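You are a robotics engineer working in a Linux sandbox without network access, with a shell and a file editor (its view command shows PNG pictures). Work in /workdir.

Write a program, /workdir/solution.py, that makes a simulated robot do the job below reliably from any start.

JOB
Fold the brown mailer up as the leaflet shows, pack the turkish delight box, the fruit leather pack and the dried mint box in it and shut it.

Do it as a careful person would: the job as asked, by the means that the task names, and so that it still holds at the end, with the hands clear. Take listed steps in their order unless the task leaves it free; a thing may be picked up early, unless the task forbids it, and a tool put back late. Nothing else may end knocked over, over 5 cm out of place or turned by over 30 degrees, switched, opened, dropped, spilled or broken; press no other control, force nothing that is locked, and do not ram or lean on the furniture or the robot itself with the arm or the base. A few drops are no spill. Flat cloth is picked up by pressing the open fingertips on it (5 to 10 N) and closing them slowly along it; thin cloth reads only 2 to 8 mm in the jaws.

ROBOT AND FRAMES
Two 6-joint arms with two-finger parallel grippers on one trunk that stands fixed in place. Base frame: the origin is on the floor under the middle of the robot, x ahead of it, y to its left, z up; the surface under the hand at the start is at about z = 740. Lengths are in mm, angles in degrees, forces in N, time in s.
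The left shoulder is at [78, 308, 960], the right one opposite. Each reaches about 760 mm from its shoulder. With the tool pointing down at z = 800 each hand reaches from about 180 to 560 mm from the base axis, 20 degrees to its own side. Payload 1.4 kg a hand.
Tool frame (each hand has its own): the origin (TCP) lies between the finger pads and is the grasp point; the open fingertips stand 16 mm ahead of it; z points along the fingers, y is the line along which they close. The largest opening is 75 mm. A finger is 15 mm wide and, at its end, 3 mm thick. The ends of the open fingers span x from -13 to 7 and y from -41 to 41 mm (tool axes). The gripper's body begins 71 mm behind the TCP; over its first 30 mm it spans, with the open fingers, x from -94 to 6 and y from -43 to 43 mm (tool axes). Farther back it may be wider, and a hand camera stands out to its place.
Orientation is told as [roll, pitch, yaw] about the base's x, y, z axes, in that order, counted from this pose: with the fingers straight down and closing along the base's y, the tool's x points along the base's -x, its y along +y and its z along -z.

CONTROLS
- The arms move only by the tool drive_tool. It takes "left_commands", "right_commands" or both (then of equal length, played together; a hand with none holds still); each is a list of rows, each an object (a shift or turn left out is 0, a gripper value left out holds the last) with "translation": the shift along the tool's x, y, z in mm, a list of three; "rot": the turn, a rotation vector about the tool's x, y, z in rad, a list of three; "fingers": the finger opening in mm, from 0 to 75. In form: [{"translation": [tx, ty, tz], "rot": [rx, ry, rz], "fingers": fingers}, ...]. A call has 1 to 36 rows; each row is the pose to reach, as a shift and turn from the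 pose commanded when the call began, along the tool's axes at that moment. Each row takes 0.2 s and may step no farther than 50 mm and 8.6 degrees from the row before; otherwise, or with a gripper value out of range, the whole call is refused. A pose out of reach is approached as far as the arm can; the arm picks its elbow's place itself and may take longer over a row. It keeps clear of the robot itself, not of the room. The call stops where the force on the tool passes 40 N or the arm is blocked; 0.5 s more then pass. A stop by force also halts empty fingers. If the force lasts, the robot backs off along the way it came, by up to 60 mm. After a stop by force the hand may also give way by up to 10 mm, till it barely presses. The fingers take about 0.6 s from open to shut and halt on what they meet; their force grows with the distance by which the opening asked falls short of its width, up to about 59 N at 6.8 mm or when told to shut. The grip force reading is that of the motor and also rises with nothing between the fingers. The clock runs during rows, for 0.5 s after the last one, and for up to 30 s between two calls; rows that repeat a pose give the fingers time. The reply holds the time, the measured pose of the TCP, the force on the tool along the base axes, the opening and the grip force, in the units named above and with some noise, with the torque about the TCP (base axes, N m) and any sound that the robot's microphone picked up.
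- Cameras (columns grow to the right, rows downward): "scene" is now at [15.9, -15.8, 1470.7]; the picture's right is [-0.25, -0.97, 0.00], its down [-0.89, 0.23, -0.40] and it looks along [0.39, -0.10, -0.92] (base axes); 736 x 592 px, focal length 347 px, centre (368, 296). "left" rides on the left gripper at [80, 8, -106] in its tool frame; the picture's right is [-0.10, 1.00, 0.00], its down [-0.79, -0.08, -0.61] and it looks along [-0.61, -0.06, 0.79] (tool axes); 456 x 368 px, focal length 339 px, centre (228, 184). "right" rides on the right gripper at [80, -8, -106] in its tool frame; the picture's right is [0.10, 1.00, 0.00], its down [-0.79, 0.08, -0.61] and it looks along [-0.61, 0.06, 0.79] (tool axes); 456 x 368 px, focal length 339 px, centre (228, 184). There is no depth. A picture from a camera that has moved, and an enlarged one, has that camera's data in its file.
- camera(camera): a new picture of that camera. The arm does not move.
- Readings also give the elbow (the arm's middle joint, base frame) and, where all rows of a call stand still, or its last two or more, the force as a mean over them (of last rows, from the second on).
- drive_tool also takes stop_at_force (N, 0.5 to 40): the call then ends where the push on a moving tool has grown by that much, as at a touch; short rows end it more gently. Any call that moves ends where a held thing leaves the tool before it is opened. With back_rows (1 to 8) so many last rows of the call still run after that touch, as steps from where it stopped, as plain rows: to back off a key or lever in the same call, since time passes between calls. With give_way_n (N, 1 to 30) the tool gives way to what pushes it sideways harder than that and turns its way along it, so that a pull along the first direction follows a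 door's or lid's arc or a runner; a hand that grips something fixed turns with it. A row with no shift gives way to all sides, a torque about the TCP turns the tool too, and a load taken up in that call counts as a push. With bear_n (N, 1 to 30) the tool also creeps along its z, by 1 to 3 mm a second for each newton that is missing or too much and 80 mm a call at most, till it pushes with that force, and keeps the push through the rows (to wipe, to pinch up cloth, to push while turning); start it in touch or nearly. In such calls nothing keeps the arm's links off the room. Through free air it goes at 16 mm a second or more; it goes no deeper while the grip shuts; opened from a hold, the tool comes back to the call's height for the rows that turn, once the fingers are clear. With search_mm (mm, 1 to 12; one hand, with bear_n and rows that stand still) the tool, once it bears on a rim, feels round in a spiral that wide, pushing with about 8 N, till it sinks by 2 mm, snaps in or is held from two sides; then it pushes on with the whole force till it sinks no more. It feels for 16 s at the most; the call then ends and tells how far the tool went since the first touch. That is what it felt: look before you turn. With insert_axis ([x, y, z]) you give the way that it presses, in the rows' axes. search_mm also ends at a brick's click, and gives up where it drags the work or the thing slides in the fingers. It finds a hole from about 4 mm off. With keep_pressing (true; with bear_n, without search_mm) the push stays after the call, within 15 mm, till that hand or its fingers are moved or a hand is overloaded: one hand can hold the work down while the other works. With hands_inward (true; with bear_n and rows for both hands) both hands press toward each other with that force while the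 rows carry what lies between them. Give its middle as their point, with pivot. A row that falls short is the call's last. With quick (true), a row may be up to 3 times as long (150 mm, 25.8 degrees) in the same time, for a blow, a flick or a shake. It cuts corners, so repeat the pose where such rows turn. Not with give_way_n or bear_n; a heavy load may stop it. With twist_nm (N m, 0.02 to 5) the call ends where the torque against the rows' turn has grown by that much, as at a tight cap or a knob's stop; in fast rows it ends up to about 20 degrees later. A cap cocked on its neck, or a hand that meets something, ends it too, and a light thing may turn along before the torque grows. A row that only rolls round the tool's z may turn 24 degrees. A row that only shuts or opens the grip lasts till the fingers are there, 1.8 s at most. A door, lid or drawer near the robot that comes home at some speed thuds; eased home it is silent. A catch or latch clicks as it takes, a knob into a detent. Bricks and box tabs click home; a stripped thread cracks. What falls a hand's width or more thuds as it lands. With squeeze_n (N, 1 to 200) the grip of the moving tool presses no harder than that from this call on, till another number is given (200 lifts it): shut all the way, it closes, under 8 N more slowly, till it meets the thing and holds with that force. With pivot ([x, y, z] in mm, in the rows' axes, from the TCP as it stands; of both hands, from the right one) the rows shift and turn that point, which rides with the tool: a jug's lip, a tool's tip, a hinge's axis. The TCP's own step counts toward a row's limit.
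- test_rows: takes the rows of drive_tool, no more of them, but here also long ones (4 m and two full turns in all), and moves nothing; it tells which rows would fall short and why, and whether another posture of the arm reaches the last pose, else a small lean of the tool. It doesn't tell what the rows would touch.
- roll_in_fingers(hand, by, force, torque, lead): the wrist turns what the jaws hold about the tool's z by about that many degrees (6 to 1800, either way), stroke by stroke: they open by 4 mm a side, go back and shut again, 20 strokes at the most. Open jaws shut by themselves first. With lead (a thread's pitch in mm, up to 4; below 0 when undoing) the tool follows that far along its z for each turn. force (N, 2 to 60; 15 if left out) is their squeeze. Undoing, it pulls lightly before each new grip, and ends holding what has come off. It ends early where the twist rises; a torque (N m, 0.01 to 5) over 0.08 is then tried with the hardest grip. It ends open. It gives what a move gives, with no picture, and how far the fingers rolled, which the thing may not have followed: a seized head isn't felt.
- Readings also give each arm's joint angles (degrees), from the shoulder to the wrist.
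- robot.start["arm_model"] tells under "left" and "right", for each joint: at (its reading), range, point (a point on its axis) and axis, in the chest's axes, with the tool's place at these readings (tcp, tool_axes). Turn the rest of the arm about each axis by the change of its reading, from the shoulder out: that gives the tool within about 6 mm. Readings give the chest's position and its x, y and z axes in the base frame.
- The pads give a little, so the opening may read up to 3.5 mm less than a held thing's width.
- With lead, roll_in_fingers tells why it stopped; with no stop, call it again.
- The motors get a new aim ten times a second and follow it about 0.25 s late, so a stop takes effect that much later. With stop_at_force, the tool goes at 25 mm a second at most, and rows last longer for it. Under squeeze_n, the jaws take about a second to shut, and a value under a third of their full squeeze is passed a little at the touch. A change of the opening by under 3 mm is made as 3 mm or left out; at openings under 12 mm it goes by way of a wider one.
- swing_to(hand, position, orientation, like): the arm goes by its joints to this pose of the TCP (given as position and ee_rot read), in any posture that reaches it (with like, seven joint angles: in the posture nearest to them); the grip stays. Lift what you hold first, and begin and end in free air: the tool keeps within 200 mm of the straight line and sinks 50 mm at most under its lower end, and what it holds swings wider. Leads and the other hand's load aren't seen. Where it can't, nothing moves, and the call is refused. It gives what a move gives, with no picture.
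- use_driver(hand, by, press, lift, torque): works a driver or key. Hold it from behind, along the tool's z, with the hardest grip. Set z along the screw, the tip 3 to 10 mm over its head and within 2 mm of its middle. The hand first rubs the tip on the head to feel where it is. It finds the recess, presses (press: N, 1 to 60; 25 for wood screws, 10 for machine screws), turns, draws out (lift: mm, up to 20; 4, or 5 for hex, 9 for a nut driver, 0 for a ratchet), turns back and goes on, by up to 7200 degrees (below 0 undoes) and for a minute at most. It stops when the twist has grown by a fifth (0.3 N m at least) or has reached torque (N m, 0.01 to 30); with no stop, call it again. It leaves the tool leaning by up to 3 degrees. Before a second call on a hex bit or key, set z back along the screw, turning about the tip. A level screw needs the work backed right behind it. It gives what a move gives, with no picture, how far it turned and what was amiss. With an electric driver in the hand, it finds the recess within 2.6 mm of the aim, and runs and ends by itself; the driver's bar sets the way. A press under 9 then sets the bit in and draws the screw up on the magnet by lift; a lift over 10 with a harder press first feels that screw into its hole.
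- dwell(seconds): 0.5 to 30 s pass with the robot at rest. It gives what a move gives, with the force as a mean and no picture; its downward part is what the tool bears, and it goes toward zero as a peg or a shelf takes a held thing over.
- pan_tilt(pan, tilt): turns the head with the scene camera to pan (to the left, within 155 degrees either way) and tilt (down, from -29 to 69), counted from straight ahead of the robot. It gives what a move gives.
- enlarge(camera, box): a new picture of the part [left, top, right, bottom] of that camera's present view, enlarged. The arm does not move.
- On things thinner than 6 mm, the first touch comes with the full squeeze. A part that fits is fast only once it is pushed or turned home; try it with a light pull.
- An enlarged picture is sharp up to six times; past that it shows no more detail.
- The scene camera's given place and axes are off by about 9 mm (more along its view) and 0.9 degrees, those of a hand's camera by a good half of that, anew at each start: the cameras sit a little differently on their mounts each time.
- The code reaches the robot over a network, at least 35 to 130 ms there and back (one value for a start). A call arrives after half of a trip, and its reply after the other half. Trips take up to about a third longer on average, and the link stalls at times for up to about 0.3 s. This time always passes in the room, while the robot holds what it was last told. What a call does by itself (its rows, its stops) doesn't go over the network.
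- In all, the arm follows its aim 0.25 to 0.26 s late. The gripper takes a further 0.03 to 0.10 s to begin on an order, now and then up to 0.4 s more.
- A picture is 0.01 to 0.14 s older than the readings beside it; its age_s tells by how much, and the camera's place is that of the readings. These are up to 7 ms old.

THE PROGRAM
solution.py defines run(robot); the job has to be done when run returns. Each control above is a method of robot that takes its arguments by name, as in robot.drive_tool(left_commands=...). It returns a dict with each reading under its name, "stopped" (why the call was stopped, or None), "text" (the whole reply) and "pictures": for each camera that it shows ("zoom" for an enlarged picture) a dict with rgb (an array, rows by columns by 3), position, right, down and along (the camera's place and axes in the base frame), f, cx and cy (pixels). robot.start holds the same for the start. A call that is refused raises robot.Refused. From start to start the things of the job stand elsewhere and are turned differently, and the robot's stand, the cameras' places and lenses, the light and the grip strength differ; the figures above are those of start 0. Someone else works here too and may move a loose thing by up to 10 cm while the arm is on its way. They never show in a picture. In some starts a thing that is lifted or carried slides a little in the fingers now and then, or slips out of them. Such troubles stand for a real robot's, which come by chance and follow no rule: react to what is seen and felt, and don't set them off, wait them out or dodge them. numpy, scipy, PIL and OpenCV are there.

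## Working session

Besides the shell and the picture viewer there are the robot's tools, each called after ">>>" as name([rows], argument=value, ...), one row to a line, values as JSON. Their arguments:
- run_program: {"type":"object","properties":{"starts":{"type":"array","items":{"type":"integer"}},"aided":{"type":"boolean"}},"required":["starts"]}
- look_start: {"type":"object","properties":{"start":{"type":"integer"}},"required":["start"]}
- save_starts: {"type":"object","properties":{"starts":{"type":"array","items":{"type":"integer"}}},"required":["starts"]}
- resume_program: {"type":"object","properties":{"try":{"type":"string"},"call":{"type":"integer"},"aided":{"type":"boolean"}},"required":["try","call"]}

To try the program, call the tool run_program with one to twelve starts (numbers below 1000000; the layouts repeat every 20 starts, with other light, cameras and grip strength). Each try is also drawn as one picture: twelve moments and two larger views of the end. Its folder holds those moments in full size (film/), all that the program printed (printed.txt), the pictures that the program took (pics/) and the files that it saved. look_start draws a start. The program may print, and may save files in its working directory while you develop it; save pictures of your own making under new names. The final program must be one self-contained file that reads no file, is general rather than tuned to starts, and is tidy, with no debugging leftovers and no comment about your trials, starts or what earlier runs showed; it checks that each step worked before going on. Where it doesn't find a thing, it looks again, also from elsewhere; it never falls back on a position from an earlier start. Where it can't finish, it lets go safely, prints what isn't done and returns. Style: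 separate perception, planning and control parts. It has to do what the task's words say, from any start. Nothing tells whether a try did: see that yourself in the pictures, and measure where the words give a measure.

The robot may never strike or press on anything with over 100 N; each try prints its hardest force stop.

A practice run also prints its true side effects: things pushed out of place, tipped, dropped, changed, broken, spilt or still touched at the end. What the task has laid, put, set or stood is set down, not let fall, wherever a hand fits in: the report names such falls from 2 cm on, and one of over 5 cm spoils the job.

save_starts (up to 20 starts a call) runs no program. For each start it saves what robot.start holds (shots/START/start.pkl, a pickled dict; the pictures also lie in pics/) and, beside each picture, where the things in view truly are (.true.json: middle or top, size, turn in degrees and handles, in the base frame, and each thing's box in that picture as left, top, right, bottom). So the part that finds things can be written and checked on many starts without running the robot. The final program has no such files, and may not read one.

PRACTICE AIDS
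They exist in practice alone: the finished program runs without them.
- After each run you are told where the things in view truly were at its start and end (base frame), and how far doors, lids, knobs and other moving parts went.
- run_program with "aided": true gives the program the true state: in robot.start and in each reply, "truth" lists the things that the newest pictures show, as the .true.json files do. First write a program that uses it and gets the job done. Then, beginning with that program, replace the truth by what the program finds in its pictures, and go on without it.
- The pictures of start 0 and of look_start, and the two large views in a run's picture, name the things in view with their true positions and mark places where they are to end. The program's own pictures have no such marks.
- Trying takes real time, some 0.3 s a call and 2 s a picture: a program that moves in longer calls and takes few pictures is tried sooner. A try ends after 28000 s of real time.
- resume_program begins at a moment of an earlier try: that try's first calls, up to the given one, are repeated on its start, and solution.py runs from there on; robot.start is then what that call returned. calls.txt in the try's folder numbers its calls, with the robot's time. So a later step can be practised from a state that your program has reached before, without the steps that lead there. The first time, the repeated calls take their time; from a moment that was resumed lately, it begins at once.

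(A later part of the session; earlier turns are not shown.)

```bash
cd /workdir; cat src/f_job.py
```

```text
# =================================================================== the job

class Job:
    """The steps of the job. Each can start from whatever a failed try of it has left."""

    def __init__(self, robot):
        self.arms = Arms(robot)
        self.eyes = Eyes(robot, self.arms)
        self.box = self.table = self.places = self.anchor = None
        self.items, self.packed = {}, []

    def steps(self):
        return [('find the things', self.survey),
                ('put the things aside', self.clear_table),
                ('slide the blank within reach', self.slide_blank),
                ('match the hands to the camera', self.calibrate),
                ('fold the front wall', self.fold_front_wall),
                ('fold the left front ear', self.fold_front_ear, 'left'),
                ('fold the left back ear', self.fold_back_ear, 'left'),
                ('fold the right front ear', self.fold_front_ear, 'right'),
                ('fold the right back ear', self.fold_back_ear, 'right'),
                ('crease the right side', self.crease_side, 'right'),
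                ('raise the back wall and lock the right side', self.lock_side, 'right'),
                ('crease the left side', self.crease_side, 'left'),
                ('lock the left side', self.lock_side, 'left'),
                *[('pack the ' + item.name, self.pack, item) for item in ITEMS],
                ('fold the left wing', self.fold_wing, 'left'),
                ('fold the right wing', self.fold_wing, 'right'),
                ('fold the tuck flap', self.fold_flap, 'right'),
                ('shut the lid', self.shut_lid, 'right')]

    def attempt(self, name, step, *arguments):
        """Try a step up to four times; tell whether it got done."""
        for again in range(4):
            try:
                if again:
                    self.take_stock()
                step(*arguments)
                return True
            except Failure as failure:
                print('Could not %s: %s.' % (name, failure))
                self.clear_hands()
        return False

    # ------------------------------------------------------------ basic moves

    def look(self, *panels, span=24):
        self.box = self.eyes.mailer(self.box, {name: span for name in panels})
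        return self.box

    def take_stock(self):
        """After a failure: see anew how all that is bent stands."""
        if self.box is not None and any(self.box.angles.values()):
            self.look(*[name for name in self.box.angles if 'top' not in name], span=48)

    def expect(self, name, low, high=180):
        if not low <= self.box.angle(name) <= high:
            raise Failure('the %s stands at %.0f degrees' % (name, self.box.angle(name)))

    def travel(self, hand, *ways, **options):
        """Through free air."""
        self.arms.move({hand: self.arms.swing(hand, *ways)}, rest=1, **options)
        self.arms.settle(hand)

    def approach(self, hand, ways):
        """Go through ways(mailer) to just short of the mailer, and follow it if it has been moved meanwhile."""
        for _ in range(3):
            before = self.box
            self.travel(hand, *ways(before), squeeze_n=200)
            if self.anchor or self.look().distance(before) < 8:
                return
            self.withdraw(hand)
        raise Failure('the mailer does not keep its place')

    def withdraw(self, *hands):
        """Up and out to the side of the mailer, in front of its lid."""
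        paths = {}
        for hand in hands:
            goal = self.arms.goal[hand]
            u, v, z = self.box.local(goal.tip)
            above = self.box.way((u, v, max(z, 125)), goal.rot)
            aside = self.box.way((SIDE[hand] * max(SIDE[hand] * u, 150), min(v, -20), max(z, 135)), goal.rot)
            paths[hand] = [above, aside] + self.arms.swing(hand, stand_by(self.box, hand), start=aside)
        self.arms.move(paths)

    def park(self, *hands):
        self.arms.move({hand: self.arms.swing(hand, parked(self.arms.linkage[hand])) for hand in hands})

    def release(self, hand, gap=26, off=None):
        tip, rot = self.arms.pose(hand)
        away = tip + (-55 * rot[:, 2] if off is None else off)
        self.arms.move({hand: [Way(tip, rot, 0), Way(tip, rot, gap), Way(tip, rot, gap), Way(away, rot, gap)]}, step=15, squeeze_n=200)

    def clear_hands(self):
        """Let go of whatever is held, where it is, and take both hands up and away."""
        self.anchor = None
        for hand in HANDS:
            for _ in range(3):
                try:
                    tip, rot = self.arms.pose(hand)
                    gap = min(75, self.arms.width(hand) + 22)
                    if tip[2] < TABLE + 260:
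                        self.arms.move({hand: [Way(tip, rot, gap)]}, rest=2)
                        self.arms.move({hand: [Way(tip - 30 * rot[:, 2] + 30 * UP, rot, gap)]}, step=15)
                        self.withdraw(hand)
                    self.park(hand)
                    break
                except Failure as failure:
                    print('The %s hand is held up: %s.' % (hand, failure))

    def check_pinch(self, hand):
        if not .8 < self.arms.width(hand) < 5:
            raise Failure('the %s hand has missed the card' % hand)

    def pinch(self, grasp, bend=None, down=3, gap=34, from_edge=False):
        """Take a standing panel between the fingers, along the tool or square to the panel's edge."""
        def ways(box):
            way = grasp.way(box.bent(bend or {}), gap)
            out = grasp.outward(box) if from_edge else -way.rot[:, 2]
            return [way._replace(tip=way.tip + distance * out) for distance in (75, 45)]
        self.approach(grasp.hand, ways)
        self.box = self.box.bent(bend or {})
        self.arms.move({grasp.hand: [grasp.way(self.box, gap), grasp.way(self.box), grasp.way(self.box, down=down)]}, step=15, rest=1)
        self.check_pinch(grasp.hand)

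    def carry(self, grasp, bend, down, count=6):
        """Bend a held panel about its crease, pressing that on the table."""
        goal = self.box.bent(bend)
        self.arms.move({grasp.hand: [grasp.way(state, down=down) for state in self.box.towards(goal, count)]}, step=20)
        self.box = goal

    def steady(self, down=8, against=np.zeros(3)):
        """The way of the hand that holds the mailer, while it bears a push."""
        return self.arms.goal[self.anchor]._replace(force=-down * UP - against)

    def hold(self, hand, place):
        """Hold the mailer down by its front wall, at about this place."""
        grasp = grasp_for(hand, 'anchor')
        if self.anchor != hand:
            self.unhold()
            self.pinch(grasp, down=8, from_edge=True)
            self.anchor = hand
            self.look()
        self.drag(grasp, place)

    def drag(self, grasp, place):
        """Bring the mailer to about this place by its front wall, which is raised a little meanwhile."""
        for _ in range(3):
            if self.box.distance(place) < 20:
                break
            route = drag_route(self.table, self.box, self.box.put(place.pose))
            self.arms.move({grasp.hand: [grasp.way(state.put(state.pose, 8), down=-1) for state in route]
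                            + [grasp.way(route[-1], down=8)]}, step=15, rest=1)
            self.check_pinch(grasp.hand)
            self.box = route[-1]
            self.look()

    def unhold(self):
        hand, self.anchor = self.anchor, None
        if hand:
            self.release(hand, off=60 * UP)
            self.withdraw(hand)
            self.look('front wall', span=9)

    def scoop_in_air(self, grasp, bend, height):
        """With the mailer lifted by its front wall, pinch a panel that lay flat; then set the mailer down again."""
        hand, rest, lifted = grasp.hand, self.steady(), self.box.put(self.box.pose, height)
        near, enter, close, grasp = scoop_ways(grasp, lifted, lifted.bent(bend), 22, 64, 14)
        self.arms.move({self.anchor: [rest._replace(tip=rest.tip + 58 * UP, force=UP)]}, step=20)
        try:
            self.travel(hand, *near, squeeze_n=200)
            self.arms.move({hand: enter}, step=7)
            self.arms.move({hand: close}, step=8, rest=2)
            self.check_pinch(hand)
            self.box = self.box.bent(bend)
            self.arms.move({self.anchor: [rest], hand: [grasp.way(self.box, down=3)]}, step=20)
        except Failure:
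            self.release(hand)
            self.arms.move({self.anchor: [rest]}, step=15)
            raise
        return grasp

    # ------------------------------------------------------------ the things

    def others(self, item):
        return [block(other, self.items[other.name]) for other in ITEMS if other.name in self.items and other is not item]

    def take(self, item):
        """Grip an item that lies on the table. Gives the hand, the item's pose and the tool's lean."""
        for again in range(6):
            if again:
                self.park(*HANDS)
                self.items[item.name] = self.eyes.item(item)
            hand = 'left' if self.items[item.name][1] > -100 else 'right'
            for _ in range(4):
                plan = item_grasp(self.arms.linkage[hand], self.table, self.items[item.name])
                if plan is None:
                    self.pull_nearer(hand, item)
                    break
                pose, lean = plan
                self.travel(hand, item_way(pose, lean, 60))
                seen = find_item(self.eyes.from_hand(hand), item)
                if seen is None:
                    break
                seen[2] = pose[2] + wrapped(seen[2] - pose[2], 180)
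                self.items[item.name] = seen
                if np.abs(seen - pose).max() < 12:
                    if self.grip(hand, item, seen, lean):
                        return hand, seen, lean
                    break
        raise Failure('the %s cannot be taken' % item.name)

    def grip(self, hand, item, pose, lean):
        width = item.size[1]
        gap = np.clip(width + 2 * (finger_room(item, pose, self.others(item)) - 9), width + 12, 75)
        self.arms.move({hand: [item_way(pose, lean, 40, gap), item_way(pose, lean, 1, gap), item_way(pose, lean, 1, gap, 4)]}, step=12, rest=1)
        height = self.arms.pose(hand)[0][2] - TABLE + 4
        self.arms.move({hand: [item_way(pose, lean, height, gap), item_way(pose, lean, height, 0)]}, rest=5, squeeze_n=12)
        if -6 < self.arms.width(hand) - width < 4:
            return True
        self.arms.move({hand: [item_way(pose, lean, height, 75), item_way(pose, lean, 80, 75)]}, step=20)
        return False

    def pull_nearer(self, hand, item):
        """Draw an item that is out of the jaws' reach toward the shoulder, with a fingertip on it."""
        linkage, top = self.arms.linkage[hand], vec(*self.items[item.name][:2], TABLE + item.size[2])
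        pull = unit((vec(380, -150 * SIDE[hand], 0) - top) * (1, 1, 0))
        self.travel(hand, pressing(linkage, top + 50 * UP))
        self.arms.move({hand: [pressing(linkage, top), pressing(linkage, top, 4)]}, step=10, rest=1)
        self.arms.move({hand: [pressing(linkage, top + d * pull, 4, 1.5 * pull) for d in (40, 80, 120)]
                        + [pressing(linkage, top + 120 * pull + 70 * UP)]}, step=15)

    def set_down(self, hand, item, way):
        """Lower a held item until it bears on what is below it, and let go."""
        self.arms.move({hand: [way._replace(tip=way.tip + 15 * UP)]}, step=15)
        if self.arms.width(hand) < item.size[1] - 10:
            raise Failure('the %s has slipped out of the fingers' % item.name)
        self.arms.move({hand: [way, way._replace(force=-3 * UP)]}, step=6, rest=1)
        gap = self.arms.width(hand) + 9
        way = way._replace(tip=vec(*way.tip[:2], self.arms.pose(hand)[0][2]), grip=gap)
        self.arms.move({hand: [way]}, rest=2)
        self.arms.move({hand: [way._replace(tip=way.tip - 40 * way.rot[:, 2])]}, step=15)

    def survey(self):
        self.park(*HANDS)
        self.box = self.eyes.level_head(self.eyes.blank())
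        self.items = {item.name: self.eyes.item(item) for item in ITEMS}
        view = self.eyes.head
        self.table = Table(view, footprint(self.box) + [view.at_height(view.project(corners), TABLE) for corners in self.others(None)])
        self.places = work_places(self.table)

    def clear_table(self):
        """Move the items that lie where the blank will be folded."""
        busy, moved = busy_area(self.table, self.box, self.places), []
        for _ in range(2 * len(ITEMS) + 1):
            self.items = {item.name: self.eyes.item(item) for item in ITEMS}
            in_the_way = [item for item in ITEMS if sample(busy, cells(block(item, self.items[item.name]))).min() < (0 if item.name in moved else 15) + 1]
            if not in_the_way:
                return
            item = min(in_the_way, key=lambda i: self.items[i.name][0] - 10 * min(25, finger_room(i, self.items[i.name], self.others(i))))
            hand, pose, lean = self.take(item)
            place = resting_place(self.arms.linkage[hand], self.table, busy, self.others(item), item, lean)
            self.arms.move({hand: [item_way(pose, lean, 55, 0)]}, step=20)
            self.travel(hand, item_way(place, lean, 55, 0))
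            self.set_down(hand, item, item_way(place, lean, 4, 0))
            self.arms.move({hand: [item_way(place, lean, 90, None)]})
            self.park(hand)
            moved.append(item.name)
        raise Failure('some things are still in the way')

    def pack(self, item):
        if self.box.distance(self.places.lid) > 45:
            self.hold('right', self.places.lid)
        self.unhold()
        hand, pose, lean = self.take(item)
        self.arms.move({hand: [item_way(pose, lean, 55, 0)]}, step=20)
        floor = CARD + sum(other.size[2] for other in self.packed)

        def way(box, u, v, z, grip=0):
            rot = item_way((0, 0, box.yaw + 90 - 90 * SIDE[hand]), lean).rot
            return box.way((u * SIDE[hand], v, z), turn(box.axes[:, 0], 12) @ rot, grip)
        self.travel(hand, way(self.box, 240, -20, 100))
        box = self.look()
        self.travel(hand, way(box, 130, -20, 100), way(box, 0, -12, 100))
        self.set_down(hand, item, way(box, 0, 6, floor + 9))
        self.packed.append(item)
        del self.items[item.name]
        self.arms.move({hand: [way(box, 0, -15, 115, None), way(box, 240, -20, 120, 75)]}, step=25)

    # ------------------------------------------------------------ the blank

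    def slide_blank(self, tolerance=22):
        goal, linkage = self.places.front, self.arms.linkage
        for _ in range(6):
            self.box = self.box.put(self.eyes.blank().pose)
            if self.box.distance(goal) < tolerance:
                return
            spots, route = drag_points(linkage, self.table, self.box, goal), drag_route(self.table, self.box, goal)
            if len(spots) == 1:
< truncated lines 302-310 >
....box] + route, route)] for hand, spot in spots.items()}, step=12, rest=2)
                self.arms.move({hand: [way, way._replace(tip=way.tip + 70 * UP)] for hand, way in ways(route[-1], 0).items()}, step=15)
            self.park(*spots)
        raise Failure('the blank does not follow the fingers')

    def calibrate(self):
        """Learn the arms' errors from how their cameras see the flat blank."""
        self.slide_blank(40)
        self.box = self.eyes.level_head(self.box)
        for hand in HANDS:
            self.eyes.sightings[hand].clear()
            for way in sighting_ways(self.arms.linkage[hand], self.table, self.box):
                self.travel(hand, way)
                self.arms.recalibrate(hand, self.eyes.sight_blank(hand, self.box))
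            self.park(hand)
            if len(self.eyes.sightings[hand]) < 5:
                raise Failure('the %s camera does not see the blank well' % hand)
        if self.box.distance(self.look()) > 3:
            raise Failure('the blank was moved meanwhile')

    def lever_front_wall(self, hand):
        """Lift the front wall's edge off the table: one finger pins the base, the other presses on the edge, and the hand rocks."""
        u, inward_ = SIDE[hand] * 25, vec(0, 1, 0)
        self.approach(hand, lambda box: [lever_way(box, hand, (u, -128, z), 1, rock, 75) for z, rock in ((70, 0), (25, -6))])
        box = self.box

        def outer_finger():
            tip, rot = self.arms.pose(hand)
            return min((box.local(tip + d * self.arms.width(hand) / 2 * rot[:, 1]) for d in (-1, 1)), key=lambda p: p[1])
        self.arms.move({hand: [lever_way(box, hand, (u, -128, 2), 1, -6, 75, force) for force in (0 * UP, -2 * UP)]}, step=6)
        self.arms.move({hand: [lever_way(box, hand, (u, -117.5, outer_finger()[2]), 1, -6, 75, 1.5 * inward_ - 2 * UP)]}, step=6)
        peek(self,'edge','front wall',hand=hand); print(outer_finger())
        edge = outer_finger()
        pivot = edge + 75 * inward_ + CARD * UP
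        self.arms.move({hand: [lever_way(box, hand, edge, 1, -2, 75, -4 * UP), lever_way(box, hand, pivot, -1, -2, 75, -28 * UP, True)]}, step=12)
        self.arms.move({hand: [lever_way(box, hand, pivot, -1, -2, 55, -28 * UP, True)]}, rest=4, squeeze_n=14)
        peek(self,'pinned','front wall',hand=hand); print(outer_finger())
        self.arms.move({hand: [lever_way(box, hand, pivot, -1, rock, 55, -28 * UP) for rock in range(-2, 31, 4)]}, step=10)
        peek(self,'rocked','front wall',hand=hand); print(outer_finger(), self.box.local(self.arms.pose(hand)[1][:,2]+self.box.origin)*100)
        self.arms.wait(3)
        self.arms.move({hand: [lever_way(box, hand, pivot + z * UP, -1, rock, 75) for z, rock in ((0, 30), (40, 30), (100, 0))]}, step=20, squeeze_n=200)
        self.box = box.bent({'front wall': 14})
        self.withdraw(hand)

    def take_front_wall(self, hand):
        grasp = grasp_for(hand, 'front wall')
        if self.box.angle('front wall') < 10:
            self.slide_blank(40)
            self.lever_front_wall(hand)
            self.look('front wall', span=15)
            self.expect('front wall', 10)
        self.approach(hand, lambda box: gather_ways(grasp, box)[0])
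        _, straddle, close = gather_ways(grasp, self.box)
        self.arms.move({hand: straddle}, step=8, rest=1)
        peek(self,'astride','front wall',hand=hand)
        for i in (0,3,6,9):
            self.arms.move({hand: close[i:i+3]}, step=8, squeeze_n=30)
            peek(self,close[i+2].grip,'front wall',hand=hand)
        self.arms.move({hand: close[-1:]}, rest=2, squeeze_n=200)
        peek(self,'shut','front wall',hand=hand)
        self.check_pinch(hand)
        self.box = self.box.bent({'front wall': 90})
        return grasp

    def fold_front_wall(self):
        """Stand the front wall up, and fold it far enough past square that it springs back to upright."""
        hand = 'right' if self.places.front.origin[1] < 0 else 'left'
        grasp = self.take_front_wall(hand)
        self.drag(grasp, self.places.sides)
        self.carry(grasp, {'front wall': 128}, 12)
        self.arms.move({hand: [self.arms.goal[hand]]}, rest=3, squeeze_n=12)
        rot = self.arms.goal[hand].rot

        def pivoting(*stages):
            self.arms.move({hand: [grasp.way(self.box.bent({'front wall': a}), down=down)._replace(rot=rot) for a, down in stages]}, step=8)
        pivoting((138, 16), (148, 18), (158, 20), (168, 22), (175, 25))
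        self.arms.wait(6)
        pivoting((145, 12), (128, 8))
        self.carry(grasp, {'front wall': 92}, 2, count=4)
        self.release(hand, 30)
        self.withdraw(hand)
        self.box = self.box.bent({'front wall': 86, 'left front ear': -10, 'right front ear': -10})
        self.look('front wall', 'left front ear', 'right front ear')
        self.expect('front wall', 78, 100)

    def fold_front_ear(self, hand):
        grasp = grasp_for(hand, 'front ear')
        self.hold(OTHER[hand], self.places.sides)
        self.pinch(grasp, {grasp.panel: max(24, self.box.angle(grasp.panel))}, gap=54)
        self.carry(grasp, {grasp.panel: 139}, 1, count=10)
        self.arms.wait(6)
        self.carry(grasp, {grasp.panel: 85}, 1, count=4)
        self.release(hand)
        self.withdraw(hand)
        self.look(grasp.panel)
        self.expect(grasp.panel, 68, 102)

    def fold_back_ear(self, hand):
        grasp = grasp_for(hand, 'back ear')
        self.hold(OTHER[hand], self.places.sides)
        grasp = self.scoop_in_air(grasp, {grasp.panel: max(55, self.box.angle(grasp.panel))}, 34)
        self.carry(grasp, {grasp.panel: 122}, 4)
        self.arms.wait(6)
        self.carry(grasp, {grasp.panel: 72}, 2, count=4)
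        self.release(hand)
        self.withdraw(hand)
        self.look(grasp.panel)
        self.expect(grasp.panel, 58, 102)

    def crease_side(self, hand):
        """Bend the outer and the inner wall so that they stay half up."""
        grasp, outer, inner = grasp_for(hand, 'side'), hand + ' outer wall', hand + ' inner wall'
        self.hold(OTHER[hand], self.places.sides)
        if self.box.angle(outer) + self.box.angle(inner) < 30:
            grasp = self.scoop_in_air(grasp, side_bent(self.box, hand, 5, 44).angles, 50)
        else:
            self.pinch(grasp, down=0, from_edge=True)

        def lead(*stages):
            stages = np.concatenate([np.linspace(a, b, 7)[1:] for a, b in zip(stages, stages[1:])])
            self.arms.move({hand: [grasp.way(side_bent(self.box, hand, a, b))._replace(force=push * inward(self.box, hand, a)) for a, b, push in stages],
                            self.anchor: [self.steady(8, push * inward(self.box, hand, a)) for a, _, push in stages]}, step=20)
        lead((self.box.angle(outer), self.box.angle(inner), .8), (90, 8, 2.4))
        self.arms.wait(5)
        lead((90, 8, 2.4), (45, 72, 0))
        self.arms.wait(3)
        lead((45, 72, 0), (48, 42, 0))
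        self.release(hand)
        self.withdraw(hand)
        self.box = side_bent(self.box, hand, 40, 48)
        self.look(outer, inner)
        self.expect(outer, 25)
        self.expect(inner, 32)

    def raise_back_wall(self, hand):
        """Stand the back wall up by its ear, and keep hold of that. The other hand pins the base meanwhile."""
        other, ear = OTHER[hand], hand + ' back ear'
        self.unhold()

        def pin(box, height, down=0.):
            rot = upright(box, other, 12, 12)
            return Way(box.at(25 * SIDE[other], 0, CARD) - height * rot[:, 2], rot, 0, -down * UP)
        self.approach(other, lambda box: [pin(box, 130), pin(box, 20)])
        self.arms.move({other: [pin(self.box, 0), pin(self.box, 0, 6)]}, step=10)
        self.anchor = other
        if self.box.angle('back wall') < 22:
            grasp, rest = grasp_for(hand, 'low back wall'), self.box.angle(ear)
            self.pinch(grasp)
            self.carry(grasp, {ear: 90}, 3, count=1)
            self.carry(grasp, {'back wall': 68}, 4)
            self.arms.wait(5)
            self.carry(grasp, {'back wall': 35, ear: rest}, 2, count=4)
            self.release(hand, 30)
        grasp = grasp_for(hand, 'high back wall')
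        self.pinch(grasp, {ear: max(80, self.box.angle(ear))})
        self.arms.move({other: [pin(self.box, 0), pin(self.box, 130)]})
        self.withdraw(other)
        self.anchor = hand
        self.carry(grasp, {ear: 90}, 3, count=1)
        self.carry(grasp, {'back wall': 86}, 6)
        self.look('lid', span=12)

    def lock_side(self, hand):
        """Roll a creased side over the ears and press its tabs into the base."""
        other, outer = OTHER[hand], hand + ' outer wall'
        first = self.box.angle(other + ' wall top') < 70
        if first:
            self.raise_back_wall(other)
        else:
            self.hold(other, self.places.sides)
        near, rise, squeeze = roll_ways(self.box, hand)
        self.travel(hand, *near, squeeze_n=200)
        self.arms.move({hand: rise}, step=12)
        self.arms.move({hand: squeeze}, step=8, rest=8)
        self.box = self.box.bent({**side_angles(hand, 90, 90, 90), hand + ' front ear': 90, hand + ' back ear': 90})
        if not 6 < self.arms.width(hand) < 13:
            raise Failure('the %s side has not rolled over' % hand)
        tip, rot = self.arms.pose(hand)
        self.arms.move({hand: [Way(tip, rot, 13), Way(tip - 7 * UP, rot, 13, -8 * UP, PALM)]}, step=5, rest=2)
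        clicks = self.arms.sounds.count('click')
        for press, grip in ((14, 13), (14, 0), (23, 0), (28, 0), (32, 0)):
            self.arms.move({hand: [Way(self.arms.pose(hand)[0], rot, grip, -press * UP, PALM)]}, step=10, rest=5, squeeze_n=3)
            clicks += self.arms.sounds.count('click')
            if clicks >= 2 and press > 14:
                break
        self.release(hand, 24, 55 * UP)
        self.arms.move({hand: [self.box.way((SIDE[hand] * 100, 0, 115), upright(self.box, hand, 15, 25))]})
        self.withdraw(hand)
        if first:
            self.anchor = None
            self.release(other, 24, 70 * UP)
            self.withdraw(other)
        self.box = self.box.bent({'front wall': 89, 'back wall': 88 if first else 90, other + ' back ear': 75 if first else 90})
        self.look(outer, 'lid')
        if clicks < 2:
            raise Failure('the tabs of the %s side have not clicked home' % hand)
        self.expect(outer, 80)
        self.box = self.box.bent({outer: 90})

    # ------------------------------------------------------------ the lid

    def fold_wing(self, hand):
        """Bend a wing by its tip, then squeeze it flat on the lid, so that it stays a little past square."""
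        grasp = grasp_for(hand, 'wing')
        wing = grasp.panel
        self.hold(OTHER[hand], self.places.lid)
        self.arms.move({self.anchor: [self.steady(12)]})
        self.look('lid', wing)
        if self.box.angle(wing) < 55:
            self.pinch(grasp, down=0, gap=50)
            self.carry(grasp, {wing: 15, 'lid': 4}, 2, count=1)
            self.carry(grasp, {wing: 120}, 2, count=7)
            self.arms.wait(4)
            self.carry(grasp, {wing: 70, 'lid': 3}, 0, count=2)
            self.release(hand, 30)
            box = self.look('lid', wing, span=12)
            self.arms.move({hand: [grasp.way(box.bent({wing: 35}), 40, back=65)]})
        box = self.box
        self.travel(hand, wing_way(box, hand, 75, 42, 14, 200), wing_way(box, hand, 40, 42, 14), squeeze_n=200)
        sweep = [wing_way(box, hand, out, front, rear, push=push) for out, front, rear, push in ((12, 40, 8, 0), (-10, 38, 4, 2.5), (-28, 28, 2, 3))]
        for way in sweep:
            self.arms.move({hand: [way], self.anchor: [self.steady(12, way.force)]}, step=12)
        self.arms.move({hand: [wing_way(box, hand, -28, 3, -3)], self.anchor: [self.steady(12)]}, step=8, rest=3)
        self.arms.wait(3)
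        self.arms.move({hand: [wing_way(box, hand, *place) for place in ((-26, 20, 4), (-10, 40, 10), (30, 40, 20), (80, 40, 20, 200))]}, step=15)
        self.withdraw(hand)
        self.box = box.bent({wing: 100})
        self.look('lid', wing)
        self.expect(wing, 88)

    def fold_flap(self, hand):
        grasp = grasp_for(hand, 'flap')
        self.hold(OTHER[hand], self.places.lid)
        self.arms.move({self.anchor: [self.steady(12)]})
        box = self.look('lid', 'tuck flap')
        way = grasp.way(box, 50)
        self.travel(hand, way._replace(tip=way.tip + 55 * grasp.outward(box) - 20 * way.rot[:, 2]), squeeze_n=200)
        self.arms.move({hand: [way, grasp.way(box)]}, step=15, rest=2)
        self.check_pinch(hand)
        self.carry(grasp, {'tuck flap': 60, 'lid': -16}, 2, count=4)
        self.carry(grasp, {'tuck flap': 118, 'lid': -30}, 4, count=4)
        self.arms.wait(5)
        self.carry(grasp, {'tuck flap': 70, 'lid': -5}, 2, count=5)
        self.carry(grasp, {'tuck flap': 64, 'lid': 14}, 2, count=2)
        self.arms.wait(3)
        self.carry(grasp, {'lid': 2}, 1, count=1)
        self.release(hand, 30)
        self.withdraw(hand)
        self.look('lid', 'tuck flap')
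        self.expect('tuck flap', 45)

    def shut_lid(self, hand):
        """Bend the flap under between the fingers, lead it down behind the front wall, and press the lid home."""
        self.unhold()
        self.look('lid', 'tuck flap', span=12)
        lid, flap = self.box.angle('lid'), self.box.angle('tuck flap')
        self.approach(hand, lambda box: [corner_way(box, hand, lid, flap, 28, lift)._replace(force=0 * UP) for lift in (70, 35)])
        box = self.box
        self.arms.move({hand: [corner_way(box, hand, lid, flap, 28)]}, step=12)
        self.arms.move({hand: [corner_way(box, hand, *stage) for stage in ((lid + 3, flap + 17, 26), (lid + 6, 92, 24), (lid + 6, 92, 4))]}, step=8)
        self.arms.move({hand: [corner_way(box, hand, *stage, squeezed=True) for stage in ((lid + 10, 104), (22, 116))]}, step=8)
        for angle in (34, 46, 54, 60, 66):
            self.arms.move({hand: [corner_way(box, hand, angle, 116, squeezed=True)]}, step=8)
        self.arms.move({hand: [lid_way(box, hand, 67, 26, 56, 4), lid_way(box, hand, 70, 5, 66, 4)]}, step=8)
        self.arms.move({hand: [lid_way(box, hand, angle, 0, 66, press) for angle, press in ((80, 6), (90, 8), (90, 14))]}, step=6, rest=2)
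        self.arms.wait(4)
        self.arms.move({hand: [lid_way(box, hand, 90, 0, 66, press, lift) for press, lift in ((3, 0), (0, 10), (0, 25), (0, 80))]}, step=6)
        self.box = box.bent({'lid': 90, 'tuck flap': 90})
        self.withdraw(hand)
        self.arms.wait(5)
        self.look('lid')
        self.expect('lid', 84)


def run(robot):
    job = Job(robot)
    steps = job.steps()
    for number, step in enumerate(steps):
        if not job.attempt(*step):
            print('Not done: %s.' % '; '.join(name for name, *_ in steps[number:]))
            return
    job.park(*HANDS)
    print('The mailer is folded, packed and shut.')
```

```bash
cd /workdir; cat src/d_perception.py
```

```text
# ================================================================ perception

Item = namedtuple('Item', 'name size tint')             # the tint is counted from that of the table
ITEMS = (Item('turkish delight box', vec(100, 52, 22), vec(.28, -.26)),
         Item('fruit leather pack', vec(85, 48, 18), vec(.38, .58)),
         Item('dried mint box', vec(70, 45, 18), vec(-.35, .15)))
CELL = 4.
GRID = np.stack(np.meshgrid(np.arange(60, 900, CELL), np.arange(-660, 660, CELL), indexing='ij'), -1)
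FINGER_END = vec(4.8, 0, -.3)                           # what a hand camera sees of the fingers, from the tip
FINGER_SPAN = 78.


def block(item, pose, floor=TABLE):
    """The corners of an item that lies at (x, y, yaw)."""
    corners = np.array([(x, y, z) for z in (0, 1) for x, y in ((-.5, -.5), (.5, -.5), (.5, .5), (-.5, .5))]) * item.size
    return corners @ turn(UP, pose[2]).T + (*pose[:2], floor)


def cells(points):
    """Columns and rows in a map of the table."""
    return ((np.asarray(points)[..., :2] - GRID[0, 0]) / CELL)[..., ::-1]


def covered(outlines):
    """A map of the table in which these convex outlines are filled."""
    area = np.zeros(GRID.shape[:2], np.uint8)
    for outline in outlines:
        cv2.fillConvexPoly(area, cv2.convexHull(np.round(cells(outline)).astype(np.int32)), 1)
    return area > 0


def distance_to(area):
    """For each cell of a map, how far it lies from the area."""
    return cv2.distanceTransform((~area).astype(np.uint8), cv2.DIST_L2, 5) * CELL


def sample(image, pixels):
    pixels = np.asarray(pixels, np.float32)
    flat = pixels.reshape(-1, pixels.shape[-2], 2)
    found = cv2.remap(image, flat, None, cv2.INTER_LINEAR, borderMode=cv2.BORDER_REPLICATE)
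    return found.reshape(pixels.shape[:-1] + image.shape[2:])


class View:
    """A picture and the camera that took it."""

    def __init__(self, picture):
        self.rgb = np.asarray(picture['rgb'], np.float32)
        self.place = np.array(picture['position'], float)
        self.axes = Rotation.from_matrix(np.column_stack([picture[k] for k in ('right', 'down', 'along')])).as_matrix()
        self.f, self.centre = picture['f'], vec(picture['cx'], picture['cy']) - .5
        self.light = np.log(self.rgb.mean(2) + 12)
        smooth = np.log(cv2.GaussianBlur(self.rgb, (0, 0), 1.5) + 3)
        warmth, greenness = smooth[..., 0] - smooth[..., 2], smooth[..., 1] - (smooth[..., 0] + smooth[..., 2]) / 2
        tan = (warmth > .25) & (np.abs(greenness - .05) < .08) & (self.light > 4.5)
        if not tan.any():
            tan[:] = True
        dark = self.light < np.median(self.light[tan]) - .8
        grey = warmth < np.percentile(warmth[tan], 30) + np.where(dark, .15, -.22)
        tint = -np.diff(np.log(cv2.GaussianBlur(self.rgb, (0, 0), .8) + 8), axis=2)
        self.tint = tint - np.median(tint[tan & (self.light >= np.median(self.light[tan]))], 0)
        self.robot = cv2.morphologyEx(grey.astype(np.uint8), cv2.MORPH_OPEN, np.ones((5, 5)))
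        self.clear = cv2.distanceTransform(np.pad(1 - self.robot, 1), cv2.DIST_L2, 3)[1:-1, 1:-1]

    def moved(self, rot, shift, pivot=np.zeros(3)):
        """The same picture from a camera that is turned about a pivot and then shifted."""
        view = copy.copy(self)
        view.place, view.axes = rot @ (self.place - pivot) + pivot + shift, rot @ self.axes
        return view

    def project(self, points):
        local = (np.asarray(points) - self.place) @ self.axes
        return self.centre + self.f * local[..., :2] / np.maximum(local[..., 2:], 1)

    def ray(self, pixels):
        flat = (np.asarray(pixels, float) - self.centre) / self.f
        return np.concatenate([flat, np.ones_like(flat[..., :1])], -1) @ self.axes.T

    def at_height(self, pixels, z):
        ray = self.ray(pixels)
        return self.place + ray * ((z - self.place[2]) / np.minimum(ray[..., 2:], -1e-3))

    def from_above(self, image):
        """An image of this view's size, laid out as a map of the table."""
        return sample(image, self.project(np.dstack([GRID, np.full(GRID.shape[:2], TABLE)])))


def find_item(view, item, floor=TABLE):
    """The (x, y, yaw) of an item, from the patch of its colour; None if it is not in view."""
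    strength = view.tint @ item.tint / (item.tint @ item.tint)
    stray = np.abs(view.tint @ (item.tint[::-1] * [1, -1])) / (item.tint @ item.tint)
    sure, likely = (cv2.morphologyEx(((strength > .5) & (stray < limit) & (view.light > 3.5)).astype(np.uint8), cv2.MORPH_CLOSE, np.ones((5, 5)))
                    for limit in (.15 + .2 * strength, .3 + .5 * strength))
    _, labels, stats, _ = cv2.connectedComponentsWithStats(cv2.morphologyEx(sure, cv2.MORPH_OPEN, np.ones((3, 3))))
    evidence = np.where(likely, 1., np.where(view.robot, 0., -1.))
    sums = np.pad(evidence.cumsum(1), ((0, 0), (1, 0)))

    def overlap(pose):
        """Coloured less other pixels within the item's silhouette, and the size of that."""
        hull = cv2.convexHull(view.project(block(item, pose, floor)).astype(np.float32))[:, 0]
        rows = np.arange(max(0, np.ceil(hull[:, 1].min())), min(len(sums) - 1, hull[:, 1].max())).astype(int)
        a, b = hull, np.roll(hull, -1, 0)
        share = (rows[:, None] - a[:, 1]) / (b[:, 1] - a[:, 1] + 1e-6)
        cuts = np.where((share >= -1e-3) & (share <= 1.001), a[:, 0] + share * (b[:, 0] - a[:, 0]), np.nan)
        ends = np.clip(np.column_stack([np.nanmin(cuts, 1), np.nanmax(cuts, 1)]) + .5, 0, sums.shape[1] - 1.001)
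        whole, part = ends.astype(int), ends % 1
        totals = sums[rows[:, None], whole] * (1 - part) + sums[rows[:, None], whole + 1] * part
        return (totals[:, 1] - totals[:, 0]).sum(), cv2.contourArea(hull)
    best, found = .3, None
    for label in 1 + np.flatnonzero(stats[1:, cv2.CC_STAT_AREA] > 60):
        patch = view.at_height(np.argwhere(labels == label)[:, ::-1], floor + .7 * item.size[2])[:, :2]
        middle, extent, _ = cv2.minAreaRect(patch.astype(np.float32))
        if not 20 < max(extent) < 1.6 * item.size[0] or not 100 < middle[0] < 850 or abs(middle[1]) > 650:
            continue
        pose = max((vec(*middle, yaw) for yaw in range(0, 180, 15)), key=lambda p: overlap(p)[0])
        for stride in (8, 8, 4, 4, 2, 2, 1, 1):
            pose = max((pose + stride * vec(*d) for d in itertools.product((0, -1, 1), repeat=3)), key=lambda p: overlap(p)[0])
        score, area = overlap(pose)
        if score / area > best:
            best, found = score / area, pose
    return found


def _rims(spacing=5):
    """Points along the cut edges and creases of the blank: panel, place, direction, outward direction, is a crease."""
    rims = []
    for index, (name, panel) in enumerate(PANELS.items()):
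        children = [p for p in PANELS.values() if p.parent == name]
        for a, b in zip(panel.outline, np.roll(panel.outline, -1, 0)):
            out = cross(unit(b - a), UP)
            out *= np.sign(out @ (a - panel.outline.mean(0)))
            count = max(1, int(np.linalg.norm(b - a) / spacing))
            for point in a + np.outer(np.arange(.5, count) / count, b - a):
                if not any(inside(child.outline, point + out) > 0 for child in children):
                    rims.append((index, point, unit(b - a), out, out @ panel.out < -.999))
    return [np.array(column) for column in zip(*rims)]


RIM_PANEL, RIM_POINT, RIM_ALONG, RIM_OUT, RIM_CREASE = _rims()


def find_blank(view):
    """Roughly where the flat blank lies: where the picture brightens outward all along its outline."""
    light = view.from_above(cv2.GaussianBlur(view.light, (0, 0), 1.5))
    slope = np.dstack([cv2.Sobel(light, cv2.CV_32F, 0, 1), cv2.Sobel(light, cv2.CV_32F, 1, 0)]) / 8
    slope *= ((view.from_above(view.clear) > 4) / (np.linalg.norm(slope, axis=2) + .02))[..., None]
    border = np.all([inside(panel.outline, RIM_POINT + 6 * RIM_OUT) < 0 for panel in PANELS.values()], 0)
    half, best = 80, (-np.inf,)
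    slope = np.pad(cv2.GaussianBlur(slope, (0, 0), 1), ((half, half), (half, half), (0, 0)))
    for yaw in np.arange(-270, 90, 2.5):
        rot = turn(UP, yaw)[:2, :2]
        pattern = np.zeros((2 * half + 1, 2 * half + 1, 2), np.float32)
        pattern[tuple(np.round(RIM_POINT[border, :2] @ rot.T / CELL).astype(int).T + half)] = RIM_OUT[border, :2] @ rot.T
        score = cv2.matchTemplate(slope, pattern, cv2.TM_CCORR)
        best = max(best, (score.max(), *GRID[np.unravel_index(score.argmax(), score.shape)], yaw))
    return Mailer(*best[1:])


class Table:
    """The even surface round the things whose outlines are known: where it ends, and where something else stands on it."""

    def __init__(self, view, known):
        colour = view.from_above(np.log(cv2.GaussianBlur(view.rgb, (0, 0), 1.2) + 12))
        slope = np.hypot(cv2.Sobel(colour, cv2.CV_32F, 1, 0), cv2.Sobel(colour, cv2.CV_32F, 0, 1)).max(2) / 8
        things = distance_to(covered(known)) < 18
        tint = view.from_above(view.tint)
        even = (slope < .025) & (np.abs(tint).max(2) < .2) & ~things
        _, labels = cv2.connectedComponents((distance_to(~even) > 6).astype(np.uint8), connectivity=4)
        parts = [labels == n for n in np.unique(labels[distance_to(things) < 30]) if n > 0]
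        parts = [(np.percentile(colour[part].mean(1), 70), part) for part in parts
                 if np.count_nonzero(part) > 300 and np.abs(np.median(tint[part], 0)).max() < .07]
        if not parts:
            raise Failure('the table is not in view')
        area = np.any([part for light, part in parts if light > max(p[0] for p in parts) - .35], 0)
        self._inside = distance_to(~covered([GRID[area]])) + 6
        other = distance_to((distance_to(area) < 10) | things) > 24
        self._free = distance_to(other & (GRID[..., 0] > 480)) - 24

    def inside(self, points):
        """How far the points lie, at the least, inside the table's edge."""
        return sample(self._inside, cells(points).reshape(-1, 2)).min()

    def free(self, points):
        """How far the points lie, at the least, from what stands at the back."""
        return sample(self._free, cells(points).reshape(-1, 2)).min()


class Outline:
    """The edges of the mailer that a camera would see, and how well the picture bears them out."""

    def __init__(self, view, box):
        places = [box.place(name) for name in PANELS]
        rot = np.array([r for r, _ in places])[RIM_PANEL]
        middle = np.einsum('nij,nj->ni', rot, RIM_POINT) + np.array([s for _, s in places])[RIM_PANEL]
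        pixels = view.project(middle)
        along = view.project(middle + np.einsum('nij,nj->ni', rot, RIM_ALONG)) - pixels
        length = np.linalg.norm(along, axis=1) + 1e-9
        normal = along[:, ::-1] * [1, -1] / length[:, None]
        across = ((view.project(middle + np.einsum('nij,nj->ni', rot, RIM_OUT)) - pixels) * normal).sum(1)
        normal *= np.where(across < 0, -1, 1)[:, None]
        face = np.sign(((view.project(middle + rot[:, :, 2]) - pixels) * normal).sum(1))
        towards = np.sign(((view.place - middle) * rot[:, :, 2]).sum(1))
        scale = view.f / np.linalg.norm(middle - view.place, axis=1)

        def card_depth(px):
            ray, nearest = view.ray(px), np.full(len(px), np.inf)
            for (r, shift), panel in zip(places, PANELS.values()):
                start, way = (view.place - shift) @ r, ray @ r
                depth = -start[2] / np.where(np.abs(way[:, 2]) < 1e-6, 1e-6, way[:, 2])
                nearest = np.where(inside(panel.outline, start + way * depth[:, None]) > 0, np.minimum(nearest, depth), nearest)
            return nearest
        depth = (middle - view.place) @ view.axes[:, 2]
        seen = (card_depth(pixels) > depth - 6) & (length > .35 * scale) & (sample(view.clear, pixels) > 3)
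        on_table = np.isinf(card_depth(pixels + normal * 4 * scale[:, None]))
        self.on_table, self.normal, self.scale, self.panel = on_table[seen], normal[seen], scale[seen], RIM_PANEL[seen]
        self.groove = RIM_CREASE[seen] & (np.abs([box.angle(name) for name in PANELS])[self.panel] < 25)
        self.points = RIM_POINT[seen] + np.outer(np.where(on_table, face, towards * RIM_CREASE)[seen] * CARD / 2, UP)

    def pixels(self, view, box):
        places = [box.place(name) for name in PANELS]
        rot, shift = (np.array(part)[self.panel] for part in zip(*places))
        return view.project(np.einsum('nij,nj->ni', rot, self.points) + shift)

    def strength(self, view, pixels, blur):
        """From 0 to 1 for each edge point, for any number of proposed places of them."""
        light = cv2.GaussianBlur(view.light, (0, 0), blur)
        slope = np.dstack([cv2.Sobel(light, cv2.CV_32F, 1, 0), cv2.Sobel(light, cv2.CV_32F, 0, 1)]) * (blur / 8)
        slope[view.clear < 2 * blur] = 0
        slope = sample(slope, pixels)
        across = (slope * self.normal).sum(-1)
        along = np.abs((slope * self.normal[:, ::-1] * [1, -1]).sum(-1))
        step = np.maximum(np.where(self.on_table, across, np.abs(across)) - along, 0)
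        aside = self.normal * (2 * blur + 3 * self.scale[:, None])
        groove = np.minimum(sample(light, pixels + aside), sample(light, pixels - aside)) - sample(light, pixels)
        step = np.where(self.groove, np.maximum(groove, 0) * (slope != 0).any(-1) * .7, step)
        return step / (step + .03)

    def offsets(self, view, pixels, reach):
        """How far along its normal each edge is found in the picture, and how clearly."""
        steps = np.arange(-reach - 8, reach + 8.1, .5)
        tangent = self.normal[:, ::-1] * [1, -1] * self.scale[:, None]
        line = pixels[:, None] + steps[:, None] * self.normal[:, None]
        profile = np.mean([sample(view.light, line + t * tangent[:, None]) for t in (-2, -1, 0, 1, 2)], 0)
        width = 3.5 * np.median(self.scale)
        step = gaussian_filter1d(profile, 2, order=1) * 4
        groove = gaussian_filter1d(profile, max(2., width), order=2) * width ** 2 * 3
        dark = gaussian_filter1d(profile, 2.5, order=2) * 9
        response = np.where(self.groove[:, None], groove, np.where(self.on_table[:, None], step, np.maximum(np.abs(step), dark)))
        response = np.where((np.abs(steps) <= reach) & (sample(view.clear, line) > 4), response, 0)
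        best = (response * (1 - .5 * (steps / reach) ** 2)).argmax(1)
        peak = np.maximum(response[np.arange(len(best)), best], 0)
        return steps[best], peak / (peak + .05) * (np.abs(steps[best]) < reach - .4)


def agreement(view, box):
    """How clearly the picture shows the edges that this state would have, from 0 to about .6."""
    outline = Outline(view, box)
    if np.count_nonzero(~outline.groove) < 25:
        return 0.
    return outline.strength(view, outline.pixels(view, box), 1.2)[~outline.groove].mean()


def linearised(scene, x, which):
    """The outline for these parameters, its pixels, and their change with each of the named parameters."""
    view, box = scene(x)
    outline = Outline(view, box)
    pixels = outline.pixels(view, box)
    return view, outline, pixels, np.array([(outline.pixels(*scene(x + .1 * np.eye(len(x))[i])) - pixels) / .1 for i in which])


def search(scene, x, spans, blur):
    """The best parameters on a grid round x; scene(x) gives a view and a mailer."""
    which = np.flatnonzero(spans)
    view, outline, pixels, change = linearised(scene, x, which)
    if len(pixels) < 20:
        return x
    speeds = np.sqrt((change ** 2).sum(2).mean(1))
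    axes = [np.linspace(-s, s, 2 * int(s * v / (1.3 * blur)) + 3) for s, v in zip(np.asarray(spans)[which], speeds)]
    grid = np.stack(np.meshgrid(*axes), -1).reshape(-1, len(which))
    scores = np.concatenate([outline.strength(view, pixels + np.tensordot(part, change, 1), blur).mean(1)
                             for part in np.array_split(grid, len(grid) // 8000 + 1)])
    best = x.copy()
    best[which] += grid[scores.argmax()]
    return best


def polish(scene, x, prior, spread, reaches=(9, 6, 4, 3)):
    """Least squares on the edges found near the outline, held to the prior by its spread. Also gives the covariance."""
    x, firmness = x.copy(), np.diag(np.asarray(spread, float) ** -2)
    information = firmness
    for reach in reaches:
        view, outline, pixels, change = linearised(scene, x, range(len(x)))
        if len(pixels) < 10:
            break
        offset, weight = outline.offsets(view, pixels, reach)
        jacobian, move = (change * outline.normal).sum(2).T, np.zeros(len(x))
        for _ in range(5):
            w = weight ** 2 / (1 + ((offset - jacobian @ move) / (reach / 4)) ** 2) ** 2 / 4
            information = jacobian.T @ (w[:, None] * jacobian) + firmness
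            move = np.linalg.solve(information, jacobian.T @ (w * offset) + firmness @ (prior - x))
        x += move
    return x, np.linalg.inv(information)


def fingertips(bright):
    """The pixels of both finger ends, in a hand camera's picture in which all but the open fingers is bright."""
    ends = []
    for left, right in ((60, 228), (228, 396)):
        part = cv2.resize(cv2.GaussianBlur(bright[90:240, left:right], (0, 0), .7), None, fx=4, fy=4, interpolation=cv2.INTER_CUBIC)
        dark = part < (np.percentile(part, 4) + np.percentile(part, 50)) / 2
        _, labels, stats, _ = cv2.connectedComponentsWithStats(dark.astype(np.uint8))
        rows, columns = np.nonzero(labels == 1 + stats[1:, cv2.CC_STAT_AREA].argmax())
        top = rows.min() + np.argmax(np.bincount(rows - rows.min()) >= 18)
        ends.append(((columns[(rows >= top) & (rows < top + 8)].mean() - 1.5) / 4 + left, (top - 2) / 4 + 90))
    return np.array(ends)


def locate_camera(view, box, span):
    """Where a camera truly is, from its picture of the flat blank: the view, and the covariance of its turn and shift."""
    def scene(x):
        return view.moved(spin(view.axes @ x[:3]), x[3:], view.place), box
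    x = search(scene, np.zeros(6), (1.4 * span, 1.4 * span, span, 0, 0, 0), 3)
    x, covariance = polish(scene, x, np.zeros(6), (4, 4, 4, 20, 20, 20), (14, 10, 7, 5, 4, 3))
    return scene(x)[0], covariance


def follow(view, box, panels, span):
    """The state of the mailer near the expected one. The named panels may be bent otherwise by so many degrees."""
    names = [name for name in PANELS if name in panels]

    def scene(x):
        return view, box.put(x[:3]).bent(dict(zip(names, x[3:])))
    prior = vec(*box.pose, *[box.angle(name) for name in names])
    x = search(scene, prior, (span, span, span / 3.5, *np.zeros(len(names))), 3 if span < 40 else 5)
    for i, name in enumerate(names, 3):
        states = [x + change * np.eye(len(x))[i] for change in np.arange(-panels[name], panels[name] + 1, 3)]
        x = max(states, key=lambda state: support(*scene(state)) - abs(state[i] - prior[i]) / panels[name])
    return scene(polish(scene, x, prior, (span, span, span / 3, *[panels[name] / 2 for name in names]))[0])[1]


def support(view, box):
    """How many more of this state's edge points the picture shows than chance would give."""
    outline = Outline(view, box)
    return (outline.strength(view, outline.pixels(view, box), 1.6) - .2).sum() if len(outline.points) else 0.


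class Eyes:
    """The three cameras, put right by what they show of the flat blank and of the fingers."""

    def __init__(self, robot, arms):
        self.robot, self.arms = robot, arms
        self.head_turn, self.head_shift = np.zeros(3), np.zeros(3)
        self.mount_turn = {hand: np.zeros(3) for hand in HANDS}
        self.backdrop = {hand: 0. for hand in HANDS}
        self.sightings = {hand: [] for hand in HANDS}
        self.head, self.mount = None, {}
        for hand in HANDS:
            if hand in robot.start['pictures'] and arms.width(hand) > 72:
                self._note_fingers(hand, View(robot.start['pictures'][hand]))

    def turn_head(self, pan, tilt=66):
        self.robot.pan_tilt(pan=pan, tilt=tilt)
        self.head = self._from_head(self.robot.camera(camera='scene')['pictures']['scene'])
        return self.head

    def _from_head(self, picture):
        view = View(picture)
        return view.moved(spin(self.head_turn), self.head_shift, view.place)

    def close_up(self, middle, reach):
        """An enlarged picture of what lies within reach of a place."""
        half = reach * self.head.f / np.linalg.norm(middle - self.head.place) * vec(1, .8)
        size = vec(*self.head.light.shape[::-1])
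        centre = np.clip(self.head.project(middle), half, size - half)
        box = np.round([*(centre - half), *(centre + half)]).astype(int).tolist()
        return self._from_head(self.robot.enlarge(camera='scene', box=box)['pictures']['zoom'])

    def blank(self):
        """Find the flat blank anywhere on the table."""
        for pan, tilt in ((0, 66), (-30, 62), (30, 62), (0, 50)):
            box = find_blank(self.turn_head(pan, tilt))
            view = self.close_up(box.at(0, 85, 0), 330)
            box = follow(view, box, {}, 12)
            if agreement(view, box) > .22:
                break
        else:
            raise Failure('the flat mailer is not in view')
        if tilt != 66:
            self.turn_head(0)
        return box

    def level_head(self, box):
        """Correct the head camera's tilt and height by the flat blank, whose size is known."""
        view = self.close_up(box.at(0, 85, 0), 300)

        def scene(x):
            return view.moved(spin((x[3], x[4], 0)), x[5] * UP, view.place), box.put(x[:3])
        prior = vec(*box.pose, 0, 0, 0)
        x = polish(scene, search(scene, prior, (15, 15, 4, 0, 0, 0), 3), prior, (50, 50, 10, .9, .9, 12), (12, 9, 6, 4, 3, 3))[0]
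        if agreement(*scene(x)) < .25:
            raise Failure('the flat mailer is not seen clearly')
        self.head_turn, self.head_shift = self.head_turn + (x[3], x[4], 0), self.head_shift + x[5] * UP
        self.head = self.head.moved(spin((x[3], x[4], 0)), x[5] * UP, self.head.place)
        return scene(x)[1]

    def mailer(self, box, panels):
        """The mailer as it is now, given how it is expected."""
        standing = box.angle('back wall') > 45
        for span in (20, 110):
            view = self.close_up(box.at(0, 10, 90) if standing else box.at(0, 70, 0), (230 if standing else 280) + span)
            found = follow(view, box, panels, span)
            if agreement(view, found) > .22:
                return found
        raise Failure('the mailer is not seen clearly')

    def item(self, item):
        """Find an item on the table with the head camera."""
        for pan, tilt in ((0, 66), (35, 60), (-35, 60), (0, 45)):
            pose = find_item(self.turn_head(pan, tilt), item)
            if pose is not None:
                break
        if tilt != 66:
            self.turn_head(0)
        if pose is None:
            raise Failure('the %s is not in view' % item.name)
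        return pose

    def _note_fingers(self, hand, view):
        """Learn from the open fingers in a hand camera's picture how the camera sits on the hand."""
        self.backdrop[hand] = np.maximum(self.backdrop[hand], view.rgb[..., 0] - .5 * view.rgb[..., 2])
        tip, rot = self.arms.told_pose(hand)
        view = view.moved(rot.T, -tip, tip)
        rays = view.ray(fingertips(self.backdrop[hand]))
        depths = np.linalg.lstsq(np.column_stack([-rays[0], rays[1]]), vec(0, FINGER_SPAN, 0), rcond=None)[0]
        off = FINGER_END - view.place - depths @ rays / 2
        self.mount[hand] = view.place - FINGER_END + (off if np.linalg.norm(off) < 18 else 0), view.axes

    def _hand_camera(self, hand, linkage, mount_turn, joints):
        tip, rot, _ = linkage.forward(joints)
        place, axes = self.mount[hand]
        return tip + rot @ (FINGER_END + spin(mount_turn) @ place), rot @ spin(mount_turn) @ axes

    def from_hand(self, hand):
        """A picture from a hand whose fingers are wide open."""
        view = View(self.robot.camera(camera=hand)['pictures'][hand])
        self._note_fingers(hand, view)
        view.place, view.axes = self._hand_camera(hand, self.arms.linkage[hand], self.mount_turn[hand], self.arms.joints(hand))
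        return view

    def sight_blank(self, hand, box):
        """Add a sighting of the flat blank, and return the errors of the arm that explain all sightings best."""
        view, covariance = locate_camera(self.from_hand(hand), box, 8 if len(self.sightings[hand]) < 3 else 4)
        if agreement(view, box) > .26:
            weight = np.linalg.inv(np.linalg.cholesky(covariance + np.diag(np.repeat([.2, .9], 3) ** 2)))
            self.sightings[hand].append((self.arms.joints(hand), view.place, view.axes, weight))

        def misfit(x):
            parts, linkage = [x / np.repeat([3, 14, .4], [6, 3, 3]) / 2], Linkage(hand, x[:9])
            for joints, place, axes, weight in self.sightings[hand]:
                model_place, model_axes = self._hand_camera(hand, linkage, x[9:], joints)
                parts.append(weight @ np.r_[spin_of(axes.T @ model_axes), model_place - place] / 2)
            return np.concatenate(parts)
        x = least_squares(misfit, np.zeros(12), loss='soft_l1').x
        self.mount_turn[hand] = x[9:]
        return x[:9]
```

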